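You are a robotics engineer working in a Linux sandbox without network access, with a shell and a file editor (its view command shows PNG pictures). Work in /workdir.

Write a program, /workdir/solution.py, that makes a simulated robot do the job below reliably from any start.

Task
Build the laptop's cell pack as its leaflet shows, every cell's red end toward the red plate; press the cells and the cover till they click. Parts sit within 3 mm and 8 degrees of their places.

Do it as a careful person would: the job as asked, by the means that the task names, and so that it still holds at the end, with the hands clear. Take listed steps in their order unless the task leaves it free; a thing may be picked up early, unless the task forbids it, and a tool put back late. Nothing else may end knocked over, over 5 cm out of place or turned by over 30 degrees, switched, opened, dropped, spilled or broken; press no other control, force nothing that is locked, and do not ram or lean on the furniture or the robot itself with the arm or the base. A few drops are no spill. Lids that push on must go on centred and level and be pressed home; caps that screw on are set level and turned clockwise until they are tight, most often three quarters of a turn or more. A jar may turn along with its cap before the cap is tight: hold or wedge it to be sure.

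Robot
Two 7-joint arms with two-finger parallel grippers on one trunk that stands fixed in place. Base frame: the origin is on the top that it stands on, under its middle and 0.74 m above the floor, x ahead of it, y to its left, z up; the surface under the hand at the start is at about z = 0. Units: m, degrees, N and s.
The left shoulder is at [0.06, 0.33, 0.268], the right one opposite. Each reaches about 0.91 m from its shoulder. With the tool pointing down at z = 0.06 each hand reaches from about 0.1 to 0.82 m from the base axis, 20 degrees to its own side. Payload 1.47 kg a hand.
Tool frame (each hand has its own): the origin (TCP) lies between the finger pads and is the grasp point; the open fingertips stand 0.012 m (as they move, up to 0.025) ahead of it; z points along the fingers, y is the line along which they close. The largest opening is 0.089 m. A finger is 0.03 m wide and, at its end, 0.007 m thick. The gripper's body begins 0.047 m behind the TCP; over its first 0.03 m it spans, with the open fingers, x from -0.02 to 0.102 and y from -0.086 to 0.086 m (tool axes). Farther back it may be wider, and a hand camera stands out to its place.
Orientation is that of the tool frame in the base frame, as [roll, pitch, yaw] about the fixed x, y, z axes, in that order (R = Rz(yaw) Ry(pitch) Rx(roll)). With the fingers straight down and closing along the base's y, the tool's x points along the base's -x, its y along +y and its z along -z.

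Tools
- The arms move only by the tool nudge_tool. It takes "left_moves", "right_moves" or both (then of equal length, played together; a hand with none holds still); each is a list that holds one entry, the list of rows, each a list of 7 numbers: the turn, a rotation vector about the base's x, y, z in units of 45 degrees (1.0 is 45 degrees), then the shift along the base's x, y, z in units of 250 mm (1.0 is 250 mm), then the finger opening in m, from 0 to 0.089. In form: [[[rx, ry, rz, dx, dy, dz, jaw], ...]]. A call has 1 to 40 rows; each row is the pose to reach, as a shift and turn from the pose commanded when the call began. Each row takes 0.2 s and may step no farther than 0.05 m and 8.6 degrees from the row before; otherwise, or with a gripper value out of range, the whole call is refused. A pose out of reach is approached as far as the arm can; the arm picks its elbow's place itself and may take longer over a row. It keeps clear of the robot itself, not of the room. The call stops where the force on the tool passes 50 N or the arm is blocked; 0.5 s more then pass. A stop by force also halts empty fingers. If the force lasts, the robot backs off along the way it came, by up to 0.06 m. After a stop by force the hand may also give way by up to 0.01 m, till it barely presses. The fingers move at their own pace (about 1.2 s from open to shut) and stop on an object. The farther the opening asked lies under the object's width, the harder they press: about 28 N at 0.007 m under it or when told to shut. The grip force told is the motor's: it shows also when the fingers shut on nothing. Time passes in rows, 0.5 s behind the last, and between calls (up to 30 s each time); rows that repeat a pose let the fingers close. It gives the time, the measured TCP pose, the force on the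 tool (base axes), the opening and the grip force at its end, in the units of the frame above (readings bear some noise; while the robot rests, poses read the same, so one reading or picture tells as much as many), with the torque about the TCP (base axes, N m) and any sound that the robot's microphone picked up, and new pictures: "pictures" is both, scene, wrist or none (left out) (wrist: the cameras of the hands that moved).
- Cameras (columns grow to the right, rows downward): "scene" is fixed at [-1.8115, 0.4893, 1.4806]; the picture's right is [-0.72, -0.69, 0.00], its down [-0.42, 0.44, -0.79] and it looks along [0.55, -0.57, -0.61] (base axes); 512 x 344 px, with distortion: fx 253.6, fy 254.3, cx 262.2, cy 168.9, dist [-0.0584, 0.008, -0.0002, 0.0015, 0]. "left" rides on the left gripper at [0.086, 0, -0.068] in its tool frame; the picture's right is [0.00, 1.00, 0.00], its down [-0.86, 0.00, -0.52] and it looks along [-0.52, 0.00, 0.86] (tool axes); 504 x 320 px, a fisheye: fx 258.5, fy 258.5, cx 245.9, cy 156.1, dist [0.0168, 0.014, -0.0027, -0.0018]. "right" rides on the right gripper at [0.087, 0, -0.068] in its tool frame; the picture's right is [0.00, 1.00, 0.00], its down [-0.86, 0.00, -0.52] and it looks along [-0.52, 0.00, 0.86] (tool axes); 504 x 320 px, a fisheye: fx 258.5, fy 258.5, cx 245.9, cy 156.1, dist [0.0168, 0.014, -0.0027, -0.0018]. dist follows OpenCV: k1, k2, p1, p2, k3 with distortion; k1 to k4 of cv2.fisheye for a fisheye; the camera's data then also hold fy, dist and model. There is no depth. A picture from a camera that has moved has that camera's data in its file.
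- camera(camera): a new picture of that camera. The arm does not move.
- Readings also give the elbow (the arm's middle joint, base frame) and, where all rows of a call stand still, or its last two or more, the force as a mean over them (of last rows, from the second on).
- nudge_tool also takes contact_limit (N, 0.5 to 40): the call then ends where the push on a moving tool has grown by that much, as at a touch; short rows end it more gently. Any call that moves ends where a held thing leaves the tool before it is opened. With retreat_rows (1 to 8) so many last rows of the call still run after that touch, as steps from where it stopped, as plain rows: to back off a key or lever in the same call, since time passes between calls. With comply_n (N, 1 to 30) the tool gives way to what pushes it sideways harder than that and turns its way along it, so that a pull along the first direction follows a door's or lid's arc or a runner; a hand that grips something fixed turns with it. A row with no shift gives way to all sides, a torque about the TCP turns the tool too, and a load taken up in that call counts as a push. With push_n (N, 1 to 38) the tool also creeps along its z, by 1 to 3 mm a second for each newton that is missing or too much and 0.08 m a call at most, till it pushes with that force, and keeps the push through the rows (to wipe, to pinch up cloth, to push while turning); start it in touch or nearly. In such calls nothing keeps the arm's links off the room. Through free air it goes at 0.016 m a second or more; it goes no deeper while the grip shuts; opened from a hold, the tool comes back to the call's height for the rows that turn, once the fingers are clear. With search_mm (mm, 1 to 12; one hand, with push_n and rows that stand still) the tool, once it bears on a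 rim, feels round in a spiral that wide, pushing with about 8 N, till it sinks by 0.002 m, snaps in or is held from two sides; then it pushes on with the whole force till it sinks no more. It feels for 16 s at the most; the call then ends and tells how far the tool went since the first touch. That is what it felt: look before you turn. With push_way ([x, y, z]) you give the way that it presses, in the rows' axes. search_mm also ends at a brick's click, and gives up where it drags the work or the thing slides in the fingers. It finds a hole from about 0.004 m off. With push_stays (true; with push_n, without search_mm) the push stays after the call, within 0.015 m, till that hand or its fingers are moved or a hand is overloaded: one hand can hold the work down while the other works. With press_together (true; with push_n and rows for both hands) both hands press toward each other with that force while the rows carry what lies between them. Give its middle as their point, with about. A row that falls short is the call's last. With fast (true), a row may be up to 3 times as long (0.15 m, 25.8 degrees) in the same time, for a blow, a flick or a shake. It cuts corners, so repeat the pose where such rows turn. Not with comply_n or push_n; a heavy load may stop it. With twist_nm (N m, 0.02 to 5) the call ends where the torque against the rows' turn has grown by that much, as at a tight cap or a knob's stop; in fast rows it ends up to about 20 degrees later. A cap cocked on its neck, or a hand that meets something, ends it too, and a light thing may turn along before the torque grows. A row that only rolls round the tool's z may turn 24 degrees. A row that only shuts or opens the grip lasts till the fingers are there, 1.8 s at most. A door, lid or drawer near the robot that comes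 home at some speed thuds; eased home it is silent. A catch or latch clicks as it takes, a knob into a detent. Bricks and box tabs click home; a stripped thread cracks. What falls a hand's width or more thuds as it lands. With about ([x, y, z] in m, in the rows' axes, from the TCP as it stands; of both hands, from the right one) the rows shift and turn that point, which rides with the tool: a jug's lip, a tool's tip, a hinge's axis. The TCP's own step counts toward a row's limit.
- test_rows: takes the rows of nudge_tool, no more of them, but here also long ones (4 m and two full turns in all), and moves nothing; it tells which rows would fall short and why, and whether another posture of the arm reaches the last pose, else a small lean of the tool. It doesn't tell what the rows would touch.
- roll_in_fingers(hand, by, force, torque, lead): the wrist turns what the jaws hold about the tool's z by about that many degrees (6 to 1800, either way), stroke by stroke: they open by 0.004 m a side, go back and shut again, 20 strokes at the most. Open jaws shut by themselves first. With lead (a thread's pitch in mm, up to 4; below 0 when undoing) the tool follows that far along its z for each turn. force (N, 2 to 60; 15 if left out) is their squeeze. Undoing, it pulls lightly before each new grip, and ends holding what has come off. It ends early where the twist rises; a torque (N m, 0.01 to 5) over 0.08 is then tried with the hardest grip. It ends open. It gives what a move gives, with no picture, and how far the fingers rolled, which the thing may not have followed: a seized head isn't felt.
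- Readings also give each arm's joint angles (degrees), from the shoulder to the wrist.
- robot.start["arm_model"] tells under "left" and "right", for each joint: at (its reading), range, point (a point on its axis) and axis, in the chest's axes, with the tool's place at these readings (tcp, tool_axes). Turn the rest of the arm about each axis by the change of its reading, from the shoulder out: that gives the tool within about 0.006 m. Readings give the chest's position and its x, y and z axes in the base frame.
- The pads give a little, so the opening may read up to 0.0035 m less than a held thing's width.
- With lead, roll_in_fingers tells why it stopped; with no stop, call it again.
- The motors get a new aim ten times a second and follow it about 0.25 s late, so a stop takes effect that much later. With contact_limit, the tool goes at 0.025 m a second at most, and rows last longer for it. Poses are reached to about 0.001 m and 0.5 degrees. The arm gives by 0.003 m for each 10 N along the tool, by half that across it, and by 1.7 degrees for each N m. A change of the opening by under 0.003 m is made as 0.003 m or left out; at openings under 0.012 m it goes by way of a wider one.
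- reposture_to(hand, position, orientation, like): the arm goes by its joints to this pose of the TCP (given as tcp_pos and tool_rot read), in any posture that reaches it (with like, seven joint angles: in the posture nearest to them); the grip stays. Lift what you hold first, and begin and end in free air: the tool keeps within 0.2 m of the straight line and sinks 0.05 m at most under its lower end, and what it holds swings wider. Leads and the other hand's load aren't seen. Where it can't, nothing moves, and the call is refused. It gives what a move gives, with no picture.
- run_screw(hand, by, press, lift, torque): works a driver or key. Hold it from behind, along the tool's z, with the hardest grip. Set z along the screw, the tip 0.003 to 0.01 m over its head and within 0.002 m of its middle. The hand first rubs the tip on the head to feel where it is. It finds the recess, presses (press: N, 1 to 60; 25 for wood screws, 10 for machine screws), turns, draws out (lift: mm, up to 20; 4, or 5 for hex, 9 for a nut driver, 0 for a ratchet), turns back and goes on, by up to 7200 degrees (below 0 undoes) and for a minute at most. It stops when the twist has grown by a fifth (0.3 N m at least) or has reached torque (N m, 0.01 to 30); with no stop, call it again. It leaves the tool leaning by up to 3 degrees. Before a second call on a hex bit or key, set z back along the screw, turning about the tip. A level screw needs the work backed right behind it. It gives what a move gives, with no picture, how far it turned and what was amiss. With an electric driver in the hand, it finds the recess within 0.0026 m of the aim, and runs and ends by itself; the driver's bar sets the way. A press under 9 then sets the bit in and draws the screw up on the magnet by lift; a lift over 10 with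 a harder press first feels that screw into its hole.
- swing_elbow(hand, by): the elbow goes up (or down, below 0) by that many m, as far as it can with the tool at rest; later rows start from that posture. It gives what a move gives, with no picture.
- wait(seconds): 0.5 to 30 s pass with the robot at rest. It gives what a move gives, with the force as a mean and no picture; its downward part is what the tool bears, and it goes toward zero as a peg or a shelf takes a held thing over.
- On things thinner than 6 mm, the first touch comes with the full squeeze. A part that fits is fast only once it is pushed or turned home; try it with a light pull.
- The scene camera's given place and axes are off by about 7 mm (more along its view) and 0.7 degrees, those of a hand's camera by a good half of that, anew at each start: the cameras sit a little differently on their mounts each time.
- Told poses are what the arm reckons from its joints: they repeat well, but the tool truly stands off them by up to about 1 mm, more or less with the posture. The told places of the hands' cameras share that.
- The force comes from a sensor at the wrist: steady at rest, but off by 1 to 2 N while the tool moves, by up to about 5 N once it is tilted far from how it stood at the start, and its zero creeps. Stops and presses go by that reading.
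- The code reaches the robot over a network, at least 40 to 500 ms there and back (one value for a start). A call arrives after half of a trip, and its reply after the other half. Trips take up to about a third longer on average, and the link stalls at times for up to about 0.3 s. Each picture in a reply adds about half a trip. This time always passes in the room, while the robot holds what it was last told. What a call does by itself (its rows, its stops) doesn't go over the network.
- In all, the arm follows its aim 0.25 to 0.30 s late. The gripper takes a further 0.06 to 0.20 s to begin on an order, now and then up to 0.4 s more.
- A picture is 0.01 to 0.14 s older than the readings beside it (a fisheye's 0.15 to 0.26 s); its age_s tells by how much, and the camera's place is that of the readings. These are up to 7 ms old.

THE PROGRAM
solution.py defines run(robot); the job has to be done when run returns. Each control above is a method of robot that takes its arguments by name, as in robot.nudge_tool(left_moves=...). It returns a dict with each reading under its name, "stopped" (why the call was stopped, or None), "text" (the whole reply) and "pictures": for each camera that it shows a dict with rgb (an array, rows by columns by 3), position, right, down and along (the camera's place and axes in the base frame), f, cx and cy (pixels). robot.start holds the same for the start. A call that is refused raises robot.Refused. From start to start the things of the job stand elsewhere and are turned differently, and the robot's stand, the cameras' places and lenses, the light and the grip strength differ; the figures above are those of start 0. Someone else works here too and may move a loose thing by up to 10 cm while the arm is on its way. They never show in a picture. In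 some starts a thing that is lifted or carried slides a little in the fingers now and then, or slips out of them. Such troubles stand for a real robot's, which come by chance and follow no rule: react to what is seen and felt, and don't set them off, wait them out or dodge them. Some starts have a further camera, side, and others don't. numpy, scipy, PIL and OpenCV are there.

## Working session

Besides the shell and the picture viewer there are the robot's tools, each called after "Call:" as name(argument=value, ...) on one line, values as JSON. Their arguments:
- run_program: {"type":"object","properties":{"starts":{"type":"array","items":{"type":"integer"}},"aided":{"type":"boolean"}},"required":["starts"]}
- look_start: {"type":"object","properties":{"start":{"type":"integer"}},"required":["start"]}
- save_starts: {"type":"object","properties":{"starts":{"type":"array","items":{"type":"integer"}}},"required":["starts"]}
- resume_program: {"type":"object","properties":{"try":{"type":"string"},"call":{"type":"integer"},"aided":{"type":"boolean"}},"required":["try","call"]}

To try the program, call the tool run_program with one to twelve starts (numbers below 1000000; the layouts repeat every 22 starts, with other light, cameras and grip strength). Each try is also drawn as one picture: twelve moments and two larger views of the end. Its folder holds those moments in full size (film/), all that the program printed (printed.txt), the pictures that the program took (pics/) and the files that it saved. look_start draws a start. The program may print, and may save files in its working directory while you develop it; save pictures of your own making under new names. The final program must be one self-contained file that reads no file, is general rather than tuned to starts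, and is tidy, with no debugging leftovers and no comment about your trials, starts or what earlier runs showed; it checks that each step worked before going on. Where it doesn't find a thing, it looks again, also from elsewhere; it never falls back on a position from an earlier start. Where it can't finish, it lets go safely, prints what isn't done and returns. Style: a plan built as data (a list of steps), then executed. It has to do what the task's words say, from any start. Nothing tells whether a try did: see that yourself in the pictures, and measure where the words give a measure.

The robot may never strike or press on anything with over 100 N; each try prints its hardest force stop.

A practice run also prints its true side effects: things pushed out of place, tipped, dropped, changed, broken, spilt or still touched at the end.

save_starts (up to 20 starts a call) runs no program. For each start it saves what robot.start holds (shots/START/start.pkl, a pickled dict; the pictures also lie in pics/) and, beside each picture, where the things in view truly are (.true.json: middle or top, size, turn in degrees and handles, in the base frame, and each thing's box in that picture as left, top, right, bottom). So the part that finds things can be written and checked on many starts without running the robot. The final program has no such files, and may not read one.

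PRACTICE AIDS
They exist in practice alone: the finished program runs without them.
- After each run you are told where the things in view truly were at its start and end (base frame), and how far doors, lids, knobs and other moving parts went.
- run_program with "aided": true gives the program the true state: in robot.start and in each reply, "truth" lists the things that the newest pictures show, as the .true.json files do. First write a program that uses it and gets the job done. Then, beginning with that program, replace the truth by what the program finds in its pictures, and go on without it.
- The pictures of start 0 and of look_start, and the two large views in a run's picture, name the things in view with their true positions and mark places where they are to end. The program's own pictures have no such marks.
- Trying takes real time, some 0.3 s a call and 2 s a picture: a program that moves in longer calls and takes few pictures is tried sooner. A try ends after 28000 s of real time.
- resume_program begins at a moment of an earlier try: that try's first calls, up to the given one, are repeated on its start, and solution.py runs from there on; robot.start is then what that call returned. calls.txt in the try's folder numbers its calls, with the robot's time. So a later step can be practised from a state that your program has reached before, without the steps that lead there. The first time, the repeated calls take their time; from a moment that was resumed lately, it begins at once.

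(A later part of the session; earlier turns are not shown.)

```bash
cd /workdir && cat src/a_geometry.py src/b_arms.py src/d_vision.py
```

```text
"""Builds the laptop's cell pack: contact plates, guard board, six cells, cover.

Poses are 4 x 4 matrices in the base frame; lengths are in m, angles in degrees, joint angles in radians.
"""
from dataclasses import dataclass, field
from functools import cached_property
from itertools import product

import cv2
import numpy as np
from scipy.sparse.csgraph import dijkstra
from scipy.spatial import ConvexHull
from scipy.spatial.transform import Rotation

MM = 1e-3


class Trouble(Exception):
    """A step did not go as it should; it may be tried again."""


# ---------------------------------------------------------------- geometry

def pose(x=0.0, y=0.0, z=0.0, yaw=0.0, pitch=0.0, roll=0.0):
    matrix = np.eye(4)
    matrix[:3, :3] = turn_z(np.radians(yaw)) @ turn_y(np.radians(pitch)) @ turn_x(np.radians(roll))
    matrix[:3, 3] = x, y, z
    return matrix


def turn_about(axis, angle):
    """Rotation matrices about the x, y or z axis (0, 1, 2) for any array of angles in radians."""
    i, j = (axis + 1) % 3, (axis + 2) % 3
    matrix = np.zeros(np.shape(angle) + (3, 3))
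    matrix[..., axis, axis] = 1.0
    matrix[..., i, i] = matrix[..., j, j] = np.cos(angle)
    matrix[..., j, i] = np.sin(angle)
    matrix[..., i, j] = -matrix[..., j, i]
    return matrix


def turn_x(angle):
    return turn_about(0, angle)


def turn_y(angle):
    return turn_about(1, angle)


def turn_z(angle):
    return turn_about(2, angle)


def small_move(step):
    """The pose for three shifts in mm and a rotation vector in degrees."""
    matrix = np.eye(4)
    matrix[:3, :3] = cv2.Rodrigues(np.radians(np.asarray(step[3:], float)))[0]
    matrix[:3, 3] = np.asarray(step[:3]) * MM
    return matrix


def inverse(matrix):
    return np.linalg.inv(matrix)


def carried(matrix, points):
    return points @ matrix[:3, :3].T + matrix[:3, 3]


def raised(matrix, height):
    return pose(z=height) @ matrix


def heading(matrix):
    return np.degrees(np.arctan2(matrix[1, 0], matrix[0, 0]))


def difference(start, end):
    """The shift and the rotation vector (radians), in base axes, that lead from one pose to another."""
    return end[:3, 3] - start[:3, 3], Rotation.from_matrix(end[:3, :3] @ start[:3, :3].T).as_rotvec()


def distance(first, second):
    return np.linalg.norm(first[:3, 3] - second[:3, 3])


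def unit(vectors):
    return vectors / np.maximum(np.linalg.norm(vectors, axis=-1, keepdims=True), 1e-12)


def box(xs, ys, zs):
    """The corners of a box whose bounds are given in mm."""
    return np.array(list(product(xs, ys, zs)), float) * MM


DOWN = pose(pitch=180)


# ---------------------------------------------------------------- the arms' model

SIDES = {'left': 1.0, 'right': -1.0}
UPPER_ARM = np.array([0.0525, 0.0, 0.293])
FOREARM = np.array([-0.0775, 0.0, 0.3425])
HAND = np.array([-0.076, 0.0, 0.2468])
FLANGE = np.diag([-1.0, -1.0, 1.0])
LIMITS = np.radians([[-175, 175], [-116, 118], [-175, 175], [-3, 181], [-175, 175], [-95, 178], [-175, 175]])
FULL_GAP = 0.089

# Balls that cover the right arm, mirrored for the left: link (0 to 4, 5 is the tool), middle, radius.
ARM_BALLS = np.array([
    (0, 0, 0.075, 0, 0.06), (0, 0, 0.075, 0.06, 0.055), (0, 0, 0.035, 0.12, 0.058), (0, 0, 0, 0.17, 0.05),
    (1, 0, 0, 0.22, 0.05), (1, 0.02, -0.005, 0.27, 0.055), (1, 0.0525, 0, 0.3, 0.056),
    (2, 0, -0.075, -0.005, 0.06), (2, -0.045, -0.07, 0.045, 0.058), (2, -0.07, -0.035, 0.1, 0.055),
    (2, -0.0775, 0, 0.15, 0.046), (2, -0.0775, 0, 0.2, 0.044),
    (3, 0, -0.02, -0.095, 0.048), (3, 0, -0.05, -0.05, 0.04), (3, 0, -0.055, 0, 0.044),
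    (4, 0, 0, 0, 0.052), (4, -0.04, 0, 0, 0.05), (4, -0.076, 0, -0.015, 0.046), (4, -0.076, 0, 0.045, 0.044),
    (5, 0, 0, -0.145, 0.042), (5, 0, 0.015, -0.11, 0.038), (5, 0, -0.015, -0.11, 0.038),
    (5, 0, 0.018, -0.075, 0.035), (5, 0, -0.018, -0.075, 0.035),
    (5, 0.088, 0, -0.082, 0.028), (5, 0.058, 0, -0.115, 0.026), (5, -0.04, 0, -0.1, 0.024)])
FIRST_FOREARM_BALL, FIRST_WRIST_BALL, FIRST_HAND_BALL = 7, 12, 19


def shoulder(side):
    return np.array([0.06, 0.33 * SIDES[side], 0.268])


def joint_signs(side):
    return np.where(np.arange(7) % 2, 1.0, -SIDES[side])


def fingertip(gap):
    """How far the fingertips stand ahead of the TCP."""
    return np.interp(gap, [0.02, 0.04, 0.06, 0.075, FULL_GAP], [0.0245, 0.0236, 0.0205, 0.0175, 0.0135])


def links(side, joints):
    """Origins and axes of the five outer links and of the tool, for any array of postures."""
    q = np.moveaxis(joints * joint_signs(side), -1, 0)
    axes = [turn_z(q[0]) @ turn_y(q[1])]
    for k in range(2, 7):
        axes.append(axes[-1] @ (turn_y(q[k]) if k % 2 else turn_z(q[k])))
    axes[5] = axes[5] @ FLANGE
    elbow = shoulder(side) + axes[1] @ UPPER_ARM
    wrist = elbow + axes[2] @ FOREARM
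    root = np.broadcast_to(shoulder(side), elbow.shape)
    return np.stack([root, root, elbow, wrist, wrist, wrist + axes[4] @ HAND], -2), np.stack(axes, -3)


def tool_pose(side, joints):
    origins, axes = links(side, joints)
    matrix = np.eye(4)
    matrix[:3, :3], matrix[:3, 3] = axes[5], origins[5]
    return matrix


def jacobian(side, joints):
    """The tool's motion for each joint's; its turns are weighted as at a lever of 0.25 m."""
    origins, axes = links(side, joints)
    upright = np.broadcast_to([0.0, 0.0, 1.0], origins[..., 0, :].shape)
    turns = np.stack([upright] + [axes[..., k, :, 1 + k % 2] for k in range(6)], -2) * joint_signs(side)[:, None]
    levers = origins[..., 5:, :] - origins[..., [0, 0, 1, 2, 3, 4, 5], :]
    return np.swapaxes(np.concatenate([np.cross(turns, levers), 0.25 * turns], -1), -1, -2)


def postures(side, tool):
    """All postures that put the tool at this pose, in small steps of the last joint."""
    q7 = np.radians(np.arange(-174.0, 174.1, 2.0))
    wrist_axes = tool[:3, :3] @ FLANGE @ turn_z(-q7)
    reach = tool[:3, 3] - wrist_axes @ HAND - shoulder(side)
    upper, fore = np.linalg.norm(UPPER_ARM), np.linalg.norm(FOREARM)
    found = []
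    with np.errstate(invalid='ignore', divide='ignore'):
        bend = np.arccos(((reach ** 2).sum(1) - upper ** 2 - fore ** 2) / (2 * upper * fore))
        q4 = np.arctan2(UPPER_ARM[0], UPPER_ARM[2]) - np.arctan2(FOREARM[0], FOREARM[2]) + bend
        in_forearm = turn_y(-q4) @ UPPER_ARM + FOREARM
        in_wrist = np.einsum('nij,ni->nj', wrist_axes, reach)
        spread = np.arccos(in_forearm[:, 2] / np.hypot(in_wrist[:, 0], in_wrist[:, 2]))
        for wrist_way, lean in product((1, -1), (1, -1)):
            q6 = (np.arctan2(-in_wrist[:, 0], in_wrist[:, 2]) + wrist_way * spread + np.pi) % (2 * np.pi) - np.pi
            between = np.einsum('nij,nj->ni', turn_y(q6), in_wrist) / in_forearm[:, :1]
            q5 = np.arctan2(-between[:, 1], between[:, 0])
            axes = wrist_axes @ turn_y(-q6) @ turn_z(-q5) @ turn_y(-q4)
            q1 = np.arctan2(lean * axes[:, 1, 2], lean * axes[:, 0, 2])
            q3 = np.arctan2(lean * axes[:, 2, 1], -lean * axes[:, 2, 0])
            found.append(np.stack([q1, lean * np.arccos(axes[:, 2, 2]), q3, q4, q5, q6, q7], 1))
        joints = np.vstack(found) * joint_signs(side)
        return joints[limit_margin(joints) > 0]


def limit_margin(joints):
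    return np.degrees(np.minimum(joints - LIMITS[:, 0], LIMITS[:, 1] - joints).min(-1))


def follow(side, joints, shift):
    """The postures that these pass through when the tool is shifted in a straight line with the least motion."""
    count = int(np.ceil(np.linalg.norm(shift) / 0.015)) or 1
    step = np.r_[shift, 0, 0, 0] / count
    way = [joints]
    for _ in range(count):
        halfway = way[-1] + 0.5 * np.linalg.pinv(jacobian(side, way[-1])) @ step
        way.append(way[-1] + np.linalg.pinv(jacobian(side, halfway)) @ step)
    return np.stack(way, -2)


def arm_balls(side, joints, gap=FULL_GAP, load=()):
    """Middles and radii of the balls that cover an arm, its fingers and its load (balls in the tool's frame)."""
    tip, knuckle = fingertip(gap), 0.033 + 0.39 * gap
    extra = [ball for way in (1, -1) for ball in ((0, way * knuckle, tip - 0.072, 0.022),
                                                  (0, way * (gap / 2 + 0.008), tip - 0.042, 0.018),
                                                  (0, way * gap / 2, tip - 0.016, 0.016))]
    table = np.vstack([ARM_BALLS, np.insert(np.array(extra + list(load)), 0, 5, axis=1)])
    link = table[:, 0].astype(int)
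    table[link < 5, 2] *= -SIDES[side]
    origins, axes = links(side, joints)
    return origins[..., link, :] + np.einsum('...bij,bj->...bi', axes[..., link, :, :], table[:, 1:4]), table[:, 4]


def ball_gaps(first, first_radii, second, second_radii):
    """For each of the first balls, the gap to the nearest of the second."""
    apart = np.linalg.norm(first[..., :, None, :] - second[..., None, :, :], axis=-1)
    return (apart - second_radii).min(-1) - first_radii


def post_gaps(middles, radii, post):
    x, y, top, radius = post
    return np.sqrt((middles[..., 0] - x) ** 2 + (middles[..., 1] - y) ** 2
                   + np.maximum(middles[..., 2] - top, 0) ** 2) - radius - radii


# ---------------------------------------------------------------- pictures

TABLE_COLOUR = np.array([48.0, 90.0, 90.0], np.float32)
CAMERA_MOUNT = pose(0.0865, 0, -0.0685, pitch=-31.13) @ pose(yaw=90)

# For each paint: the mix of red, green and blue in which it stands out, and the least step that counts as an edge.
PAINTS = {'green': ((0, 1, -1), 10), 'red': ((1, -1.2, 0), 18), 'pink': ((1, -1, 0), 18),
          'white': ((0.1, 0.5, 0.4), 22), 'black': ((-0.33, -0.33, -0.33), 14), 'case': ((0.75, -0.5, -0.5), 7)}


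def ramp(values, low, high):
    return np.clip((values - low) / (high - low), 0, 1)


def sample(image, pixels):
    pixels = pixels.astype(np.float32)
    return cv2.remap(image, pixels[..., 0], pixels[..., 1], cv2.INTER_LINEAR, borderMode=cv2.BORDER_REPLICATE)


class View:
    """A picture of a hand's camera, its colours balanced by the table's."""

    def __init__(self, picture, tool, mount, covers=()):
        self.tool, self.mount = tool, mount
        self.covers = list(covers)
        self.focal = np.array([picture['f'], picture['fy']])
        self.centre = np.array([picture['cx'], picture['cy']])
        self.lens = np.r_[1.0, picture['dist']]
        rgb = picture['rgb'].astype(np.float32)
        red, green, blue = cv2.split(cv2.GaussianBlur(rgb, (0, 0), 1.5))
        table = (green > 1.3 * red) & (blue > 1.25 * red) & (blue > 0.8 * green) & (green > 25)
        self.rgb = rgb * (TABLE_COLOUR / np.median(rgb[table], 0) if table.sum() > 500 else 1.0)
        self.size = np.array(rgb.shape[1::-1])

    @property
    def camera(self):
        return self.tool @ self.mount

    def pixels(self, points, camera=None):
        seen = carried(inverse(self.camera if camera is None else camera), points)
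        off_axis = np.maximum(np.hypot(seen[..., 0], seen[..., 1]), 1e-9)
        angle = np.minimum(np.arctan2(off_axis, seen[..., 2]), 1.45)
        scale = angle * np.polyval(self.lens[::-1], angle ** 2) / off_axis
        return self.centre + self.focal * seen[..., :2] * scale[..., None]

    def shows(self, points, border=6):
        """Which points lie in the picture with nothing of the robot in front of them."""
        pixels = self.pixels(points)
        shown = ((pixels > border) & (pixels < self.size - border)).all(-1)
        shown &= np.linalg.norm(pixels - self.centre, axis=-1) < 0.55 * self.size[0]
        for shape, place in self.covers:
            shown[shown] = ~shape.hides(place, self.camera[:3, 3], points[shown])
        return shown

    def share(self, colour, points):
        """How much of a colour the picture has at these points; not a number where too few are seen."""
        shown = self.shows(points)
        if shown.mean() < 0.4:
            return np.nan
        return sample(self.classes[colour], self.pixels(points[shown])[None]).mean()

    def paint(self, name):
        return self.rgb @ np.float32(PAINTS[name][0])

    @cached_property
    def classes(self):
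        """How much each pixel looks like each of the job's colours, from 0 to 1."""
        red, green, blue = cv2.split(np.log(cv2.GaussianBlur(self.rgb, (0, 0), 0.7) + 3))
        warm, cold, light = red - green, blue - green, green - np.log(TABLE_COLOUR[1])
        grey = ramp(abs(warm), 0.32, 0.18) * ramp(abs(cold + 0.04), 0.3, 0.2)
        return {'table': ramp(warm, -0.25, -0.42) * ramp(cold, -0.28, -0.16),
                'green': ramp(warm, -0.15, -0.4) * ramp(cold, -0.16, -0.3),
                'red': ramp(warm - cold, 0.35, 0.6) * ramp(warm, 0.15, 0.4),
                'pink': ramp(warm, 0.15, 0.28) * ramp(warm - cold, 0.6, 0.45) * ramp(cold, -0.08, 0.0),
                'white': grey * ramp(light, 0.15, 0.45),
                'dark': ramp(warm, -0.42, -0.25) * ramp(light, 0.0, -0.35)}


# ---------------------------------------------------------------- shapes, and fitting them to pictures

class Solid:
    """A convex body. With a paint, its outline is looked for; without one, it only hides what lies behind it."""

    def __init__(self, corners, paint=None, spacing=2.5 * MM):
        hull = ConvexHull(corners)
        self.corners, self.paint, self.spacing, self.faces = corners, paint, spacing, hull.equations
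        self.planes = np.unique(hull.equations.round(9), axis=0)
        points, directions, faces = [], [], []
        for face, k in product(range(len(hull.simplices)) if paint else (), range(3)):
            other = hull.neighbors[face, k]
            if face < other and not np.allclose(self.faces[face], self.faces[other], atol=1e-7):
                start, end = corners[np.delete(hull.simplices[face], k)]
                length = np.linalg.norm(end - start)
                count = int(np.ceil(length / spacing)) if length > 0.3 * MM else 0
                for share in (np.arange(count) + 0.5) / max(count, 1):
                    points.append(start + share * (end - start))
                    directions.append((end - start) / length)
                    faces.append((face, other))
        self.points, self.directions, self.sides = np.array(points), np.array(directions), np.array(faces)

    def outline(self, eye):
        """Points on the outline as seen from the eye, the outline's direction there and the way out of it."""
        facing = (self.faces[:, :3] @ eye + self.faces[:, 3] > 0)[self.sides]
        on = facing[:, 0] != facing[:, 1]
        outward = unit(np.cross(self.directions[on], self.points[on] - eye))
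        outward *= np.sign(((self.points[on] - self.corners.mean(0)) * outward).sum(1, keepdims=True))
        return self.points[on], self.directions[on], outward

    def gaps(self, points):
        return (points @ self.planes[:, :3].T + self.planes[:, 3]).max(-1)

    def moved(self, place):
        return Solid(carried(place, self.corners), self.paint, self.spacing)

    def hides(self, eye, points, grown=0.0):
        at_eye = self.planes[:, :3] @ eye + self.planes[:, 3] - grown
        at_points = points @ self.planes[:, :3].T + self.planes[:, 3] - grown
        with np.errstate(divide='ignore', invalid='ignore'):
            crossing = at_eye / (at_eye - at_points)
        enters = np.where((at_eye > 0) & (at_points <= 0), crossing, 0.0).max(-1)
        leaves = np.where((at_eye <= 0) & (at_points > 0), crossing, 1.0).min(-1)
        return (enters < leaves) & ~((at_eye > 0) & (at_points > 0)).any(-1)


class Shape:
    """Solids that move as one. The shell's case is open at the top, and does not hide what lies in it."""

    def __init__(self, *solids, margin=1.2 * MM):
        self.solids, self.margin = solids, margin

    def hides(self, place, eye, points):
        eye, points = carried(inverse(place), eye), carried(inverse(place), points)
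        return np.any([solid.hides(eye, points, self.margin) for solid in self.solids], 0)

    def outline(self, eye):
        found = []
        for solid in (solid for solid in self.solids if solid.paint):
            points, directions, outward = solid.outline(eye)
            toward, beside = unit(eye - points), points + 0.6 * MM * outward
            clear = np.ones(len(points), bool)
            for other in self.solids:
                if other is not solid and (other.paint != 'case' or solid.paint == 'case'):
                    clear &= ~other.hides(eye, points + 0.3 * MM * toward, -0.05 * MM)
                    if other.paint is None:
                        clear &= ~other.hides(eye, beside + 0.3 * MM * toward, 0.1 * MM)
                    elif other.paint == solid.paint:
                        clear &= ~other.hides(eye, 2 * beside - eye, 0.1 * MM)
            found.append((points[clear], directions[clear], outward[clear], np.full(clear.sum(), solid.paint)))
        return [np.concatenate(column) for column in zip(*found)]


@dataclass
class Edges:
    """Outline points of a shape, and the edges that a picture has across them."""
    view: View
    points: np.ndarray
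    normals: np.ndarray
    found: np.ndarray
    clear: np.ndarray

    def misses(self, place, camera=None):
        return ((self.view.pixels(carried(place, self.points), camera) - self.found) * self.normals).sum(1)


def find_edges(view, shape, place, reach, covers=()):
    """Looks for edges of the right paint within so many pixels of the shape's outline."""
    eye = view.camera[:3, 3]
    points, directions, outward, paints = shape.outline(carried(inverse(place), eye))
    shown = view.shows(carried(place, points))
    for cover, cover_place in covers:
        shown &= ~cover.hides(cover_place, eye, carried(place, points))
    points, directions, outward, paints = points[shown], directions[shown], outward[shown], paints[shown]
    pixels = view.pixels(carried(place, points))
    if not len(points):
        return Edges(view, points, pixels, pixels, shown[shown])
    along = unit(view.pixels(carried(place, points + MM * directions)) - pixels)
    normals = along[:, ::-1] * [1, -1]
    normals *= np.sign(((view.pixels(carried(place, points + MM * outward)) - pixels) * normals).sum(1))[:, None]
    offsets = np.arange(-reach - 1.5, reach + 1.6, 0.5)
    across = pixels[:, None] + offsets[:, None] * normals[:, None]
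    steps = np.zeros((len(points), len(offsets) - 4))
    for paint in set(paints):
        mine = paints == paint
        image = view.paint(paint)
        profile = sum(sample(image, across[mine] + k * along[mine, None]) for k in (-1.2, 0, 1.2)) / 3
        steps[mine] = (profile[:, :-4] + profile[:, 1:-3] - profile[:, 3:-1] - profile[:, 4:]) / PAINTS[paint][1]
    offsets = offsets[2:-2]
    peaks = (steps[:, 1:-1] >= steps[:, :-2]) & (steps[:, 1:-1] > steps[:, 2:])
    best = (peaks * np.maximum(steps[:, 1:-1], 0) / (1 + (offsets[1:-1] / reach) ** 2)).argmax(1) + 1
    rows = np.arange(len(points))
    before, peak, after = (steps[rows, best + k] for k in (-1, 0, 1))
    offset = offsets[best] + 0.25 * np.clip((after - before) / np.maximum(2 * peak - before - after, 1e-6), -1, 1)
    return Edges(view, points, normals, pixels + offset[:, None] * normals, peaks[rows, best - 1] & (peak > 1))


def solve(misses, start, slack, scale):
    """Robust least squares. The unknowns are expected within their slack of zero; scale is an ordinary miss."""
    values, free = np.array(start, float), np.flatnonzero(slack)
    firmness = 1 / np.asarray(slack, float)[free] ** 2
    missed = misses(values)
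    slopes = np.stack([(misses(values + 0.01 * np.eye(len(values))[k]) - missed) / 0.01 for k in free], 1)
    step = np.zeros(len(free))
    for _ in range(6):
        weights = 1 / (1 + ((missed + slopes @ step) / scale) ** 2) ** 2 / max(1.0, scale) ** 2
        normal = slopes.T @ (slopes * weights[:, None]) + np.diag(firmness)
        step = -np.linalg.solve(normal, slopes.T @ (weights * missed) + firmness * values[free])
    values[free] += step
    spread = np.zeros(len(values))
    spread[free] = np.sqrt(np.diag(np.linalg.inv(normal)))
    return values, spread


@dataclass
class Fit:
    place: np.ndarray
    match: float
    count: int
    spread: np.ndarray


def fit(views, shape, guess, slack, reaches=(8, 4, 2, 2), covers=()):
    """Moves a shape from the guess till its outline lies on the pictures' edges. The slack is in mm and degrees."""
    values, slack = np.zeros(7), np.r_[slack, 0.3]
    for reach in reaches:
        edges = [find_edges(view, shape, guess @ small_move(values[:6]), reach, covers) for view in views]

        def misses(trial):
            place = guess @ small_move(trial[:6])
            return np.concatenate([each.misses(place)[each.clear] for each in edges]) + trial[6]

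        values, spread = solve(misses, values, slack, 0.5 * reach)
    count = sum(len(each.points) for each in edges)
    return Fit(guess @ small_move(values[:6]), (abs(misses(values)) < 1.0).sum() / max(count, 25), count, spread[:6])


def adjust_mount(views, shape, places):
    """The camera's true mount, from pictures of one thing whose place in each is known roughly; and the worst match."""
    mount, anchor, values = views[0].mount, places[0], np.zeros(13)
    anchor = pose(*anchor[:2, 3], 0, heading(anchor))
    slack = [4, 4, 4, 0.8, 0.8, 0.8, 20, 20, 0, 0, 0, 10, 0.3]
    for scale in (8, 2, 1, 1, 1):
        edges = [find_edges(view, shape, place, 2) for view, place in zip(views, places)]

        def misses(trial):
            moved, place = mount @ small_move(trial[:6]), anchor @ small_move(trial[6:12])
            return [each.misses(place, each.view.tool @ moved)[each.clear] + trial[12] for each in edges]

        values, _ = solve(lambda trial: np.concatenate(misses(trial)), values, slack, scale)
        if scale == 1:
            to_seen = mount @ inverse(mount @ small_move(values[:6]))
            places = [view.tool @ to_seen @ inverse(view.tool) @ anchor @ small_move(values[6:12]) for view in views]
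    matches = [(abs(missed) < 1).sum() / max(len(each.points), 25) for missed, each in zip(misses(values), edges)]
    return mount @ small_move(values[:6]), anchor @ small_move(values[6:12]), min(matches)
```

```bash
cd /workdir && cat src/e_shapes.py src/f_finding.py
```

```text
def disc(x, radius):
    """A ring of corners about the x axis; in mm."""
    angles = np.arange(24) * np.pi / 12
    return np.stack([np.full(24, x), radius * np.cos(angles), radius * np.sin(angles)], 1) * MM


def slab(half_length, half_width, zs, corner):
    """The corners of a flat box with cut-off upright edges; in mm."""
    return np.vstack([box((-half_length, half_length), (corner - half_width, half_width - corner), zs),
                      box((corner - half_length, half_length - corner), (-half_width, half_width), zs)])


def hand_shape(gap):
    """What the fingers and the gripper's body hide, in the tool's frame."""
    tip, half = fingertip(gap) / MM, gap / MM / 2
    solids = [Solid(box((-36, 36), (-50, 50), (-60, -49)))]
    for way in (1, -1):
        solids += [Solid(box((-15, 15), (way * half, way * (half + 7)), (tip - 14, tip))),
                   Solid(box((-15, 15), (way * half, way * (half + 12)), (tip - 45, tip - 13))),
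                   Solid(np.vstack([box((-15, 15), (way * (half + 1), way * (half + 15)), (tip - 46, tip - 38)),
                                    box((-15, 15), (way * (half + 1), way * (half + 48)), (tip - 76, tip - 68))]))]
    return Shape(*solids)


# ---------------------------------------------------------------- the things on the table

@dataclass(eq=False)
class Kind:
    """A kind of thing, its length along x. The pattern lists (colour, is it there, xs, ys) as seen from above at
    the level; size and pattern are in mm."""
    name: str
    size: tuple
    shape: Shape
    height: float = 0.0
    pattern: tuple = ()
    level: float = 0.0
    yaws: range = range(0)

    @cached_property
    def hull(self):
        return Solid(np.vstack([solid.corners for solid in self.shape.solids]))

    def balls(self, place):
        radius = np.hypot(*sorted(self.size)[:2]) / 2 * MM if self is not COVER else 0.016
        reach = np.maximum(np.array(self.size[:2]) / 2 * MM - 0.7 * radius, 0)
        spots = [np.linspace(-each, each, 1 + int(np.ceil(each / radius))) for each in reach]
        return tuple((*middle, radius) for middle in carried(place, np.array(list(product(*spots, [0.0])))))


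@dataclass(eq=False)
class Part:
    """A thing on the table, or in a rack or the shell: its pose is then kept in that base's frame."""
    kind: Kind
    local: np.ndarray
    base: 'Part' = None
    failures: list = field(default_factory=list)

    @property
    def place(self):
        return self.base.place @ self.local if self.base else self.local

    @place.setter
    def place(self, place):
        self.local = inverse(self.base.place) @ place if self.base else place

    def gaps(self, points):
        return self.kind.hull.gaps(carried(inverse(self.place), points))


def rim(colour, length, width, beyond):
    """Pattern rows that ask for another colour beyond each side of a rectangle."""
    along, across = np.linspace(-0.4, 0.4, 4) * length, (-width / 4, width / 4)
    return tuple(row for way in (1, -1) for row in ((colour, False, along, (way * (width / 2 + beyond),)),
                                                    (colour, False, (way * (length / 2 + beyond),), across)))


def shell_solids():
    solids = [Solid(slab(108.3, 28.95, (0, 4.7), 1), 'case', 4 * MM),
              Solid(box((-106.7, 106.7), (-26.8, 26.8), (4.6, 11.5)), 'case', 4 * MM)]
    solids += [Solid(box((-101.5, 101.5), (y - 1.2, y + 1.2), (2, 11))) for y in (20.2, -2, -24.2)]
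    solids += [Solid(box((-106, 106), (y - 0.6, y + 0.6), (2, 11.4))) for y in (-26, 26)]
    solids += [Solid(box((x - 0.7, x + 0.7), (-26.7, 26.7), (2, 11.4))) for x in (-106, 106)]
    return solids


def mark_solids():
    """The red squares with a white plus on the shell's floor."""
    solids = []
    for x, y in product((-51, 18, 87), (-11.9, 10.3)):
        middle = np.array([x, y, 2.2]) * MM
        solids += [Solid(middle + box((-5.4, 5.4), (-5.7, 5.7), (-0.03, -0.02)), 'red'),
                   Solid(middle + box((-4, 4), (-0.96, 0.96), (-0.01, 0)), 'white', 1.5 * MM),
                   Solid(middle + box((-0.96, 0.96), (-4, 4), (-0.01, 0)), 'white', 1.5 * MM)]
    return solids


SHELL = Kind('shell', (218, 58, 12), Shape(*shell_solids()), level=8, yaws=range(0, 180, 4),
             pattern=(('dark', True, range(-100, 101, 25), (-24, 24)), ('table', False, (-102, 102), (-20, 0, 20)),
                      ('white', False, (-48, -16, 0, 16, 48), (-13, 13)), *rim('dark', 218, 58, 9)))
COVER = Kind('cover', (218, 58, 20), Shape(Solid(box((-109, 109), (-29, 29), (-10, 9.9))),
                                           Solid(box((-53.3, 53.3), (-19, 19), (10, 10.05)), 'white', 1.5 * MM)),
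             10 * MM, level=18, yaws=range(0, 180, 4),
             pattern=(('dark', True, (-100, -80, -62), (-22, 0, 22)), ('dark', True, (62, 80, 100), (-22, 0, 22)),
                      ('white', True, (-48, -25, 0, 25, 48), (-14, 14)), *rim('white', 218, 58, 8)))
CELL = Kind('cell', (65, 18.4, 18.4),
            Shape(Solid(np.vstack([disc(-32.4, 8.7), disc(-32, 9.1), disc(21.9, 9.1)]), 'green'),
                  Solid(np.vstack([disc(21.9, 9.1), disc(31.6, 9.1), disc(32, 8.7)]), 'red')),
            9.2 * MM, level=10, yaws=range(0, 360, 10),
            pattern=(('green', True, (-26, -16, -6), (-4, 4)), ('green', True, (4, 14), (-4, 4)),
                     ('red', True, (27,), (-3, 3)), ('green', False, (-20, 0, 15), (-16, 16)),
                     ('green', False, (-44, 30), (0,)), ('white', False, (-20, 0, 20), (-16, 16))))
PLATES = {paint: Kind(f'{paint} plate', (47, 2.8, 17.6),
                      Shape(Solid(box((-23.45, 23.45), (-1.35, 1.35), (-8.8, 8.8)), paint, 1.5 * MM)), 8.8 * MM)
          for paint in ('red', 'black', 'white')}
BOARD = Kind('guard board', (96, 2, 18), Shape(Solid(box((-48, 48), (-0.9, 0.9), (-9, 9)), 'green', 2 * MM)), 9 * MM)
PLATE_RACK = Kind('plate rack', (150, 60, 4), Shape(Solid(slab(75, 30, (0, 4), 3.5), 'pink', 4 * MM)),
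                  level=4, yaws=range(0, 180, 5),
                  pattern=(('pink', True, (-70, -40, 0, 40, 70), (-25, 25)), ('table', False, (-70, 0, 70), (-25, 25)),
                           *rim('pink', 150, 60, 6)))
BOARD_RACK = Kind('board rack', (120, 44, 4), Shape(Solid(slab(60, 22.2, (0, 4), 3.5), 'pink', 4 * MM)),
                  level=4, yaws=range(0, 180, 5),
                  pattern=(('pink', True, (-55, -28, 0, 28, 55), (-17, 17)), ('table', False, (-55, 0, 55), (-17, 17)),
                           *rim('pink', 120, 44, 6)))
STAND = Kind('stand', (420, 193, 265),
             Shape(Solid(np.vstack([box((-212, 212), (0, 195), (-50, 0)), box((-212, 212), (135, 140), (265,))]))),
             yaws=range(-130, -49, 2),
             pattern=(('white', True, range(-200, 201, 40), (8,)), ('table', True, range(-200, 201, 40), (-6,)),
                      ('table', True, (-225, 225), (0,)), ('white', True, (-198, 198), (10,))))


# ---------------------------------------------------------------- finding things

PITCH = 3 * MM
TABLE_GRID = np.stack(np.meshgrid(np.arange(-0.06, 0.9, PITCH), np.arange(-0.9, 1.1, PITCH), 0.0, indexing='ij'),
                      -1)[:, :, 0]


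def overhead(views, level, steepest=1.3):
    """A grid of points at a level above the table, and maps of the colours seen there (a half where unseen)."""
    eyes = np.array([view.camera[:3, 3] for view in views])
    low, high = (eyes[:, :2] - steepest * eyes[:, 2:]).min(0), (eyes[:, :2] + steepest * eyes[:, 2:]).max(0)
    rows, columns = (slice(*np.searchsorted(line, [low[k], high[k]]))
                     for k, line in enumerate((TABLE_GRID[:, 0, 0], TABLE_GRID[0, :, 1])))
    points = TABLE_GRID[rows, columns] + [0, 0, level]
    total, maps = np.full(points.shape[:2], 1e-6, np.float32), {}
    for view, eye in zip(views, eyes):
        slant = np.linalg.norm(points[..., :2] - eye[:2], axis=-1) / eye[2]
        weight = np.float32((slant < steepest) * view.shows(points, 2) / (1 + slant ** 2) ** 3)
        pixels = view.pixels(points)
        total += weight
        for colour, image in view.classes.items():
            maps[colour] = maps.get(colour, 0.5e-6) + weight * sample(image, pixels)
    return points, {colour: cv2.GaussianBlur(each / total, (0, 0), 0.7) for colour, each in maps.items()}, total > 1e-5


def spot(views, kind, least=0.3, steepest=1.3):
    """The places where the colours match a kind's pattern, with their scores; the best first."""
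    points, maps, seen = overhead(views, kind.level * MM, steepest)
    pad = int(max(kind.size) * MM / 2 / PITCH) + 10
    maps = {colour: cv2.copyMakeBorder(each, *[pad] * 4, cv2.BORDER_CONSTANT, value=0.5) for colour, each in maps.items()}
    best, yaws = np.zeros(seen.shape, np.float32), np.zeros(seen.shape)
    for yaw in kind.yaws:
        score = np.ones_like(best)
        for colour, wanted, xs, ys in kind.pattern:
            shifts = np.rint(carried(pose(yaw=yaw), box(xs, ys, [0]))[:, :2] / PITCH).astype(int) + pad
            share = sum(maps[colour][i:i + seen.shape[0], j:j + seen.shape[1]] for i, j in shifts) / len(shifts)
            score *= share if wanted else 1 - 0.8 * share
        yaws[score > best] = yaw
        best = np.maximum(best, score)
    best *= seen
    found = []
    while best.max(initial=0) > least and len(found) < 12:
        peak = np.unravel_index(best.argmax(), best.shape)
        place = pose(*points[peak][:2], kind.height, yaws[peak])
        found.append((float(best[peak]), place))
        best[(abs(carried(inverse(place), points)[..., :2]) < np.array(kind.size[:2]) * MM * [0.6, 0.8]).all(-1)] = 0
    return found
```

```bash
cd /workdir && cat src/g_motion.py
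```

```text
# ---------------------------------------------------------------- moving the arms

CLUTTER = 0.03
MAST = [(0, 0, 0.9, 0.035), (0, 0, 0.05, 0.065)]
HEAD = (np.array([[0.0, 0.0, 0.85]]), np.array([0.1]))
COLUMN_RADIUS = 0.063
JOINT_WEIGHTS = np.array([1.0, 1.0, 0.8, 0.8, 0.4, 0.4, 0.2])


def column(side):
    return (*shoulder(side), COLUMN_RADIUS)


class Room:
    """The walls ahead and to the left, and the stands. Until these are seen, the far half of the table is taken."""

    def __init__(self):
        self.walls = np.array([0.7, 0.5])
        self.stands = None

    def gaps(self, middles, radii):
        gaps = [(self.walls - middles[..., :2]).min(-1) - 0.02]
        if self.stands is None:
            gaps.append(np.maximum(0.38 - middles[..., 0], middles[..., 2] - 0.275))
        gaps += [STAND.hull.gaps(carried(inverse(place), middles)) - 0.006 for place in self.stands or ()]
        return np.min(gaps, 0) - radii

    def find_walls(self, views):
        """The table stands in a corner: the walls are where it ends."""
        points, maps, _ = overhead(views, 0.0, 2.2)
        table = cv2.morphologyEx(np.uint8(maps['table'] > 0.7), cv2.MORPH_OPEN, np.ones((11, 11), np.uint8)) > 0
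        if table.any():
            self.walls = np.maximum(self.walls, np.quantile(points[table][:, :2], 0.998, axis=0) - 0.01)

    def find_stands(self, views):
        self.stands = []
        for _, place in spot(views, STAND, 0.25, 2.0):
            if all(distance(place, other) > 0.39 for other in self.stands) and place[0, 3] > 0.3:
                self.stands.append(place)


@dataclass
class Visit:
    """A pose of one arm's tool, and the postures on its way straight up from there."""
    arm: 'Arm'
    tool: np.ndarray
    rise: float
    way: np.ndarray
    gap: float
    load: tuple
    cost: float

    @property
    def hover(self):
        return raised(self.tool, self.rise)

    def balls(self):
        middles, radii = arm_balls(self.arm.side, self.way[[0, -1]], self.gap, self.load)
        return middles.reshape(-1, 3), np.tile(radii, 2)


class Body:
    """The robot, with its latest readings."""

    def __init__(self, robot):
        self.robot, self.reply, self.room = robot, robot.start, Room()
        self.clicks = 0
        self.random = np.random.default_rng(0)
        self.arms = [Arm(self, side) for side in SIDES]

    def call(self, control, **arguments):
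        try:
            self.reply = getattr(self.robot, control)(**arguments)
        except self.robot.Refused as refusal:
            raise Trouble(f'{control} was refused: {refusal}')
        self.clicks += any(sound in str(self.reply.get('heard')) for sound in ('snap', 'click'))
        return self.reply['stopped']


class Arm:
    def __init__(self, body, side):
        self.body, self.side = body, side
        self.mount = CAMERA_MOUNT.copy()
        self.aim, self.jaw = self.tool, FULL_GAP
        self.held, self.hold = None, None
        self.shunned = []

    def reading(self, name):
        return np.array(self.body.reply[f'{self.side}_{name}'])

    @property
    def tool(self):
        return pose(*self.reading('tcp_pos'), *self.reading('tool_rot')[::-1])

    @property
    def joints(self):
        return np.radians(self.reading('joint angles'))

    @property
    def gap(self):
        return float(self.reading('finger_gap'))

    @property
    def other(self):
        return next(arm for arm in self.body.arms if arm is not self)

    @property
    def load(self):
        return self.held.kind.balls(self.hold) if self.held else ()

    @property
    def covers(self):
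        return [(self.held.kind.shape, self.tool @ self.hold)] if self.held else []

    def balls(self):
        return arm_balls(self.side, self.joints, self.gap, self.load)

    def clearance(self, joints, gap, load, other=None, low=False):
        """The least gap to the room and the robot for each posture. When low, the hand may come down to the table."""
        middles, radii = arm_balls(self.side, joints, gap, load)
        gaps = np.min([self.body.room.gaps(middles, radii), ball_gaps(middles, radii, *HEAD)]
                      + [post_gaps(middles, radii, post) for post in MAST + [column(self.other.side)]], 0)
        fore, wrist = np.s_[FIRST_FOREARM_BALL:], np.s_[FIRST_WRIST_BALL:]
        lowest = np.s_[:len(ARM_BALLS) if low else None]
        parts = [gaps, (middles[..., 2] - radii - CLUTTER)[..., lowest],
                 post_gaps(middles[..., fore, :], radii[fore], column(self.side)),
                 ball_gaps(middles[..., wrist, :], radii[wrist],
                           middles[..., :FIRST_FOREARM_BALL, :], radii[:FIRST_FOREARM_BALL])]
        if other:
            parts.append(ball_gaps(middles, radii, *other) - 0.01)
        return np.min([part.min(-1) for part in parts], 0)

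    def visit(self, tool, rise=0.0, gap=FULL_GAP, load=(), start=None):
        """The best way for this arm to come down to a pose from so far above, or None if there is none."""
        joints = postures(self.side, tool)
        joints = joints[limit_margin(joints) > 4]
        for shunned in self.shunned:
            joints = joints[abs(joints - shunned).max(1) > 0.25]
        if not len(joints):
            return None
        start = self.joints if start is None else start

        def costs(ways):
            room = self.clearance(ways, gap, load, low=True).min(1)
            margin = limit_margin(ways).min(1)
            agility = np.linalg.svd(jacobian(self.side, ways), compute_uv=False)[..., -1].min(1)
            effort = np.linalg.norm((ways[:, -1] - start) * JOINT_WEIGHTS, axis=1)
            cost = (3 * ramp(room, 0.05, 0) ** 2 + 2 * ramp(margin, 20, 4) ** 2 + 2 * ramp(agility, 0.1, 0.02) ** 2
                    + 0.4 * effort + 2 * ramp(links(self.side, ways[:, 0])[0][:, 2, 2], 0.5, 0.2))
            return np.where((room > 0) & (margin > 4) & (agility > 0.02), cost, np.inf)

        cost = costs(joints[:, None])
        best = np.argsort(cost)[:np.isfinite(cost).sum()]
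        if not len(best):
            return None
        ways = follow(self.side, joints[np.r_[best[:6], best[6::4]]], np.array([0, 0, rise]))
        cost = costs(ways)
        return Visit(self, tool, rise, ways[cost.argmin()], gap, load, cost.min()) if np.isfinite(cost.min()) else None

    def route(self, goal, other):
        """Postures that lead to the goal on straight lines of the joints, clear of everything."""
        start, gap, load = self.joints, self.gap, self.load
        at_ends = self.clearance(np.array([start, goal]), gap, load, other)

        def free(joints):
            from_ends = np.linalg.norm((joints[:, None] - [start, goal]) * JOINT_WEIGHTS, axis=-1)
            needed = np.minimum((at_ends + 0.03 * from_ends).min(1), 0.02) - 0.004
            return (self.clearance(joints, gap, load, other) > needed) & (limit_margin(joints) > -1)

        random, nodes, tested = self.body.random, np.array([start, goal]), {}
        for spread in (0.0, 0.25, 0.5, 0.9):
            if spread:
                extra = start + random.uniform(0, 1, (300, 1)) * (goal - start)
                extra += random.normal(0, spread, extra.shape) * random.uniform(0.3, 1, (300, 1))
                nodes = np.vstack([nodes, extra[free(extra) & (limit_margin(extra) > 8)][:60]])
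            lengths = np.linalg.norm((nodes[:, None] - nodes) * JOINT_WEIGHTS, axis=-1) + 0.1
            for _ in range(500):
                for edge in (edge for edge, passable in tested.items() if not passable):
                    lengths[edge] = lengths[edge[::-1]] = 0
                before = dijkstra(lengths, indices=0, return_predecessors=True)[1]
                if before[1] < 0:
                    break
                path = [1]
                while path[0]:
                    path.insert(0, before[path[0]])
                for edge in zip(path, path[1:]):
                    if edge not in tested:
                        ends = nodes[list(edge)]
                        tested[edge] = free(np.linspace(*ends, 3 + int(abs(ends[1] - ends[0]).max() / 0.05))).all()
                    if not tested[edge]:
                        break
                else:
                    return list(nodes[path[1:]])
        self.shunned.append(goal)
        raise Trouble(f'the {self.side} arm finds no free way')

    def swing(self, goal, tool=None):
        """Goes to a posture by the joints, in parts along which the tool keeps near a straight line."""
        track = links(self.side, np.linspace(self.joints, goal, 13))[0][:, 5]
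        astray = np.linalg.norm(track - np.linspace(track[0], track[-1], 13), axis=1).max()
        if astray > 0.12 or track[:, 2].min() < track[[0, -1], 2].min() - 0.03:
            self.swing((self.joints + goal) / 2)
            return self.swing(goal, tool)
        tool = tool_pose(self.side, goal) if tool is None else tool
        try:
            stopped = self.body.call('reposture_to', hand=self.side, position=tool[:3, 3].tolist(),
                                     orientation=Rotation.from_matrix(tool[:3, :3]).as_euler('xyz', True).tolist(),
                                     like=np.degrees(goal).tolist())
        except Trouble:
            self.shunned.append(goal)
            raise
        self.settle(tool)
        if stopped:
            raise Trouble(f'the {self.side} arm was stopped on its way: {stopped}')

    def travel(self, goal, tool=None):
        *stops, _ = self.route(goal, self.other.balls())
        for stop in stops:
            self.swing(stop)
        self.swing(goal, tool)

    def park(self, clear_of):
        """Gets out of the way of these balls, unless it is already."""
        if ball_gaps(*self.balls(), *clear_of)[4:].min() > 0.06 and self.tool[2, 3] > 0.2:
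            return
        spots = [pose(*shoulder(self.side)[:2], height, angle) @ pose(reach, yaw=yaw) @ DOWN for
                 angle, reach, height, yaw in product(range(-120, 121, 30), (0.2, 0.32), (0.34, 0.5), (0,))]
        joints = np.vstack([postures(self.side, spot)[::5] for spot in spots])
        joints = joints[(limit_margin(joints) > 10) & (self.clearance(joints, self.gap, self.load, self.other.balls()) > 0.02)]
        gaps = ball_gaps(*arm_balls(self.side, joints, self.gap, self.load), *clear_of)
        cost = (np.linalg.norm((joints - self.joints) * JOINT_WEIGHTS, axis=1) + 10 * ramp(gaps.min(1), 0.04, 0)
                + 4 * ramp(gaps[:, FIRST_FOREARM_BALL:].min(1), 0.25, 0.05))
        if not len(cost) or gaps[cost.argmin()].min() < 0.01:
            raise Trouble(f'the {self.side} arm cannot make way')
        self.travel(joints[cost.argmin()])

    def go_above(self, visit, *later):
        """Goes to the top of a visit's way, the other arm making way for this visit and the later ones."""
        try:
            self.other.park([np.concatenate(each) for each in zip(*(each.balls() for each in (visit, *later)))])
        except Trouble:
            self.shunned.append(visit.way[0])
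            raise
        self.travel(visit.way[-1], visit.hover)

    def settle(self, aim):
        """Keeps track of the pose that the arm is told to hold, which lies near the one that it reads."""
        shift, turn = difference(self.tool, aim)
        self.aim = self.tool
        self.aim[:3, 3] += np.clip(shift, -0.7 * MM, 0.7 * MM)
        self.aim[:3, :3] = Rotation.from_rotvec(np.clip(turn, -0.005, 0.005)).as_matrix() @ self.aim[:3, :3]

    def rows(self, target, stride, rests=0):
        shift, turn = difference(self.aim, target)
        count = int(np.ceil(max(np.linalg.norm(shift) / stride, np.linalg.norm(turn) / 0.14, 0.1)))
        shares = np.r_[np.linspace(0, 1, min(count, 40 - rests) + 1)[1:], np.ones(rests)]
        rows = [[*(share * np.degrees(turn) / 45), *(share * shift / 0.25), self.jaw] for share in shares]
        return {f'{self.side}_moves': [np.array(rows).tolist()]}

    def move(self, target, stride=0.03, rests=0, **options):
        """Moves through free air on a straight line."""
        stopped = self.body.call('nudge_tool', **self.rows(target, stride, rests), **options)
        self.settle(target)
        if stopped or distance(self.tool, target) > 4 * MM:
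            raise Trouble(f'the {self.side} hand did not get to its pose: {stopped}')

    def rehearse(self, target):
        """Makes sure that the arm can go straight to a pose."""
        self.body.robot.test_rows(**self.rows(target, 0.02))

    def feel(self, target, force=3.0, stride=1.5 * MM):
        """Moves on a straight line till something is touched; tells whether that was so."""
        stopped = self.body.call('nudge_tool', **self.rows(target, stride), contact_limit=force)
        self.settle(self.tool if stopped else target)
        return bool(stopped)

    def push(self, depth):
        """Aims that much lower, against whatever is there; gives the upward force."""
        target = raised(self.aim, -depth)
        stopped = self.body.call('nudge_tool', **self.rows(target, 2 * MM, 2))
        self.aim = self.tool if stopped else target
        return np.inf if stopped else self.reading('force')[2]

    def grip(self, opening):
        self.jaw = float(opening)
        self.body.call('nudge_tool', **self.rows(self.aim, 1.0))

    def view(self, picture):
        covers = [(hand_shape(self.gap), self.tool)] + [(STAND.shape, place) for place in self.body.room.stands or ()]
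        return View(picture, self.tool, self.mount, covers)

    def look(self, target=None):
        """A picture of the hand's camera, after a move if there is a target."""
        self.move(self.aim if target is None else target, rests=0 if target is None else 2, pictures='wrist')
        return self.view(self.body.reply['pictures'][self.side])
```

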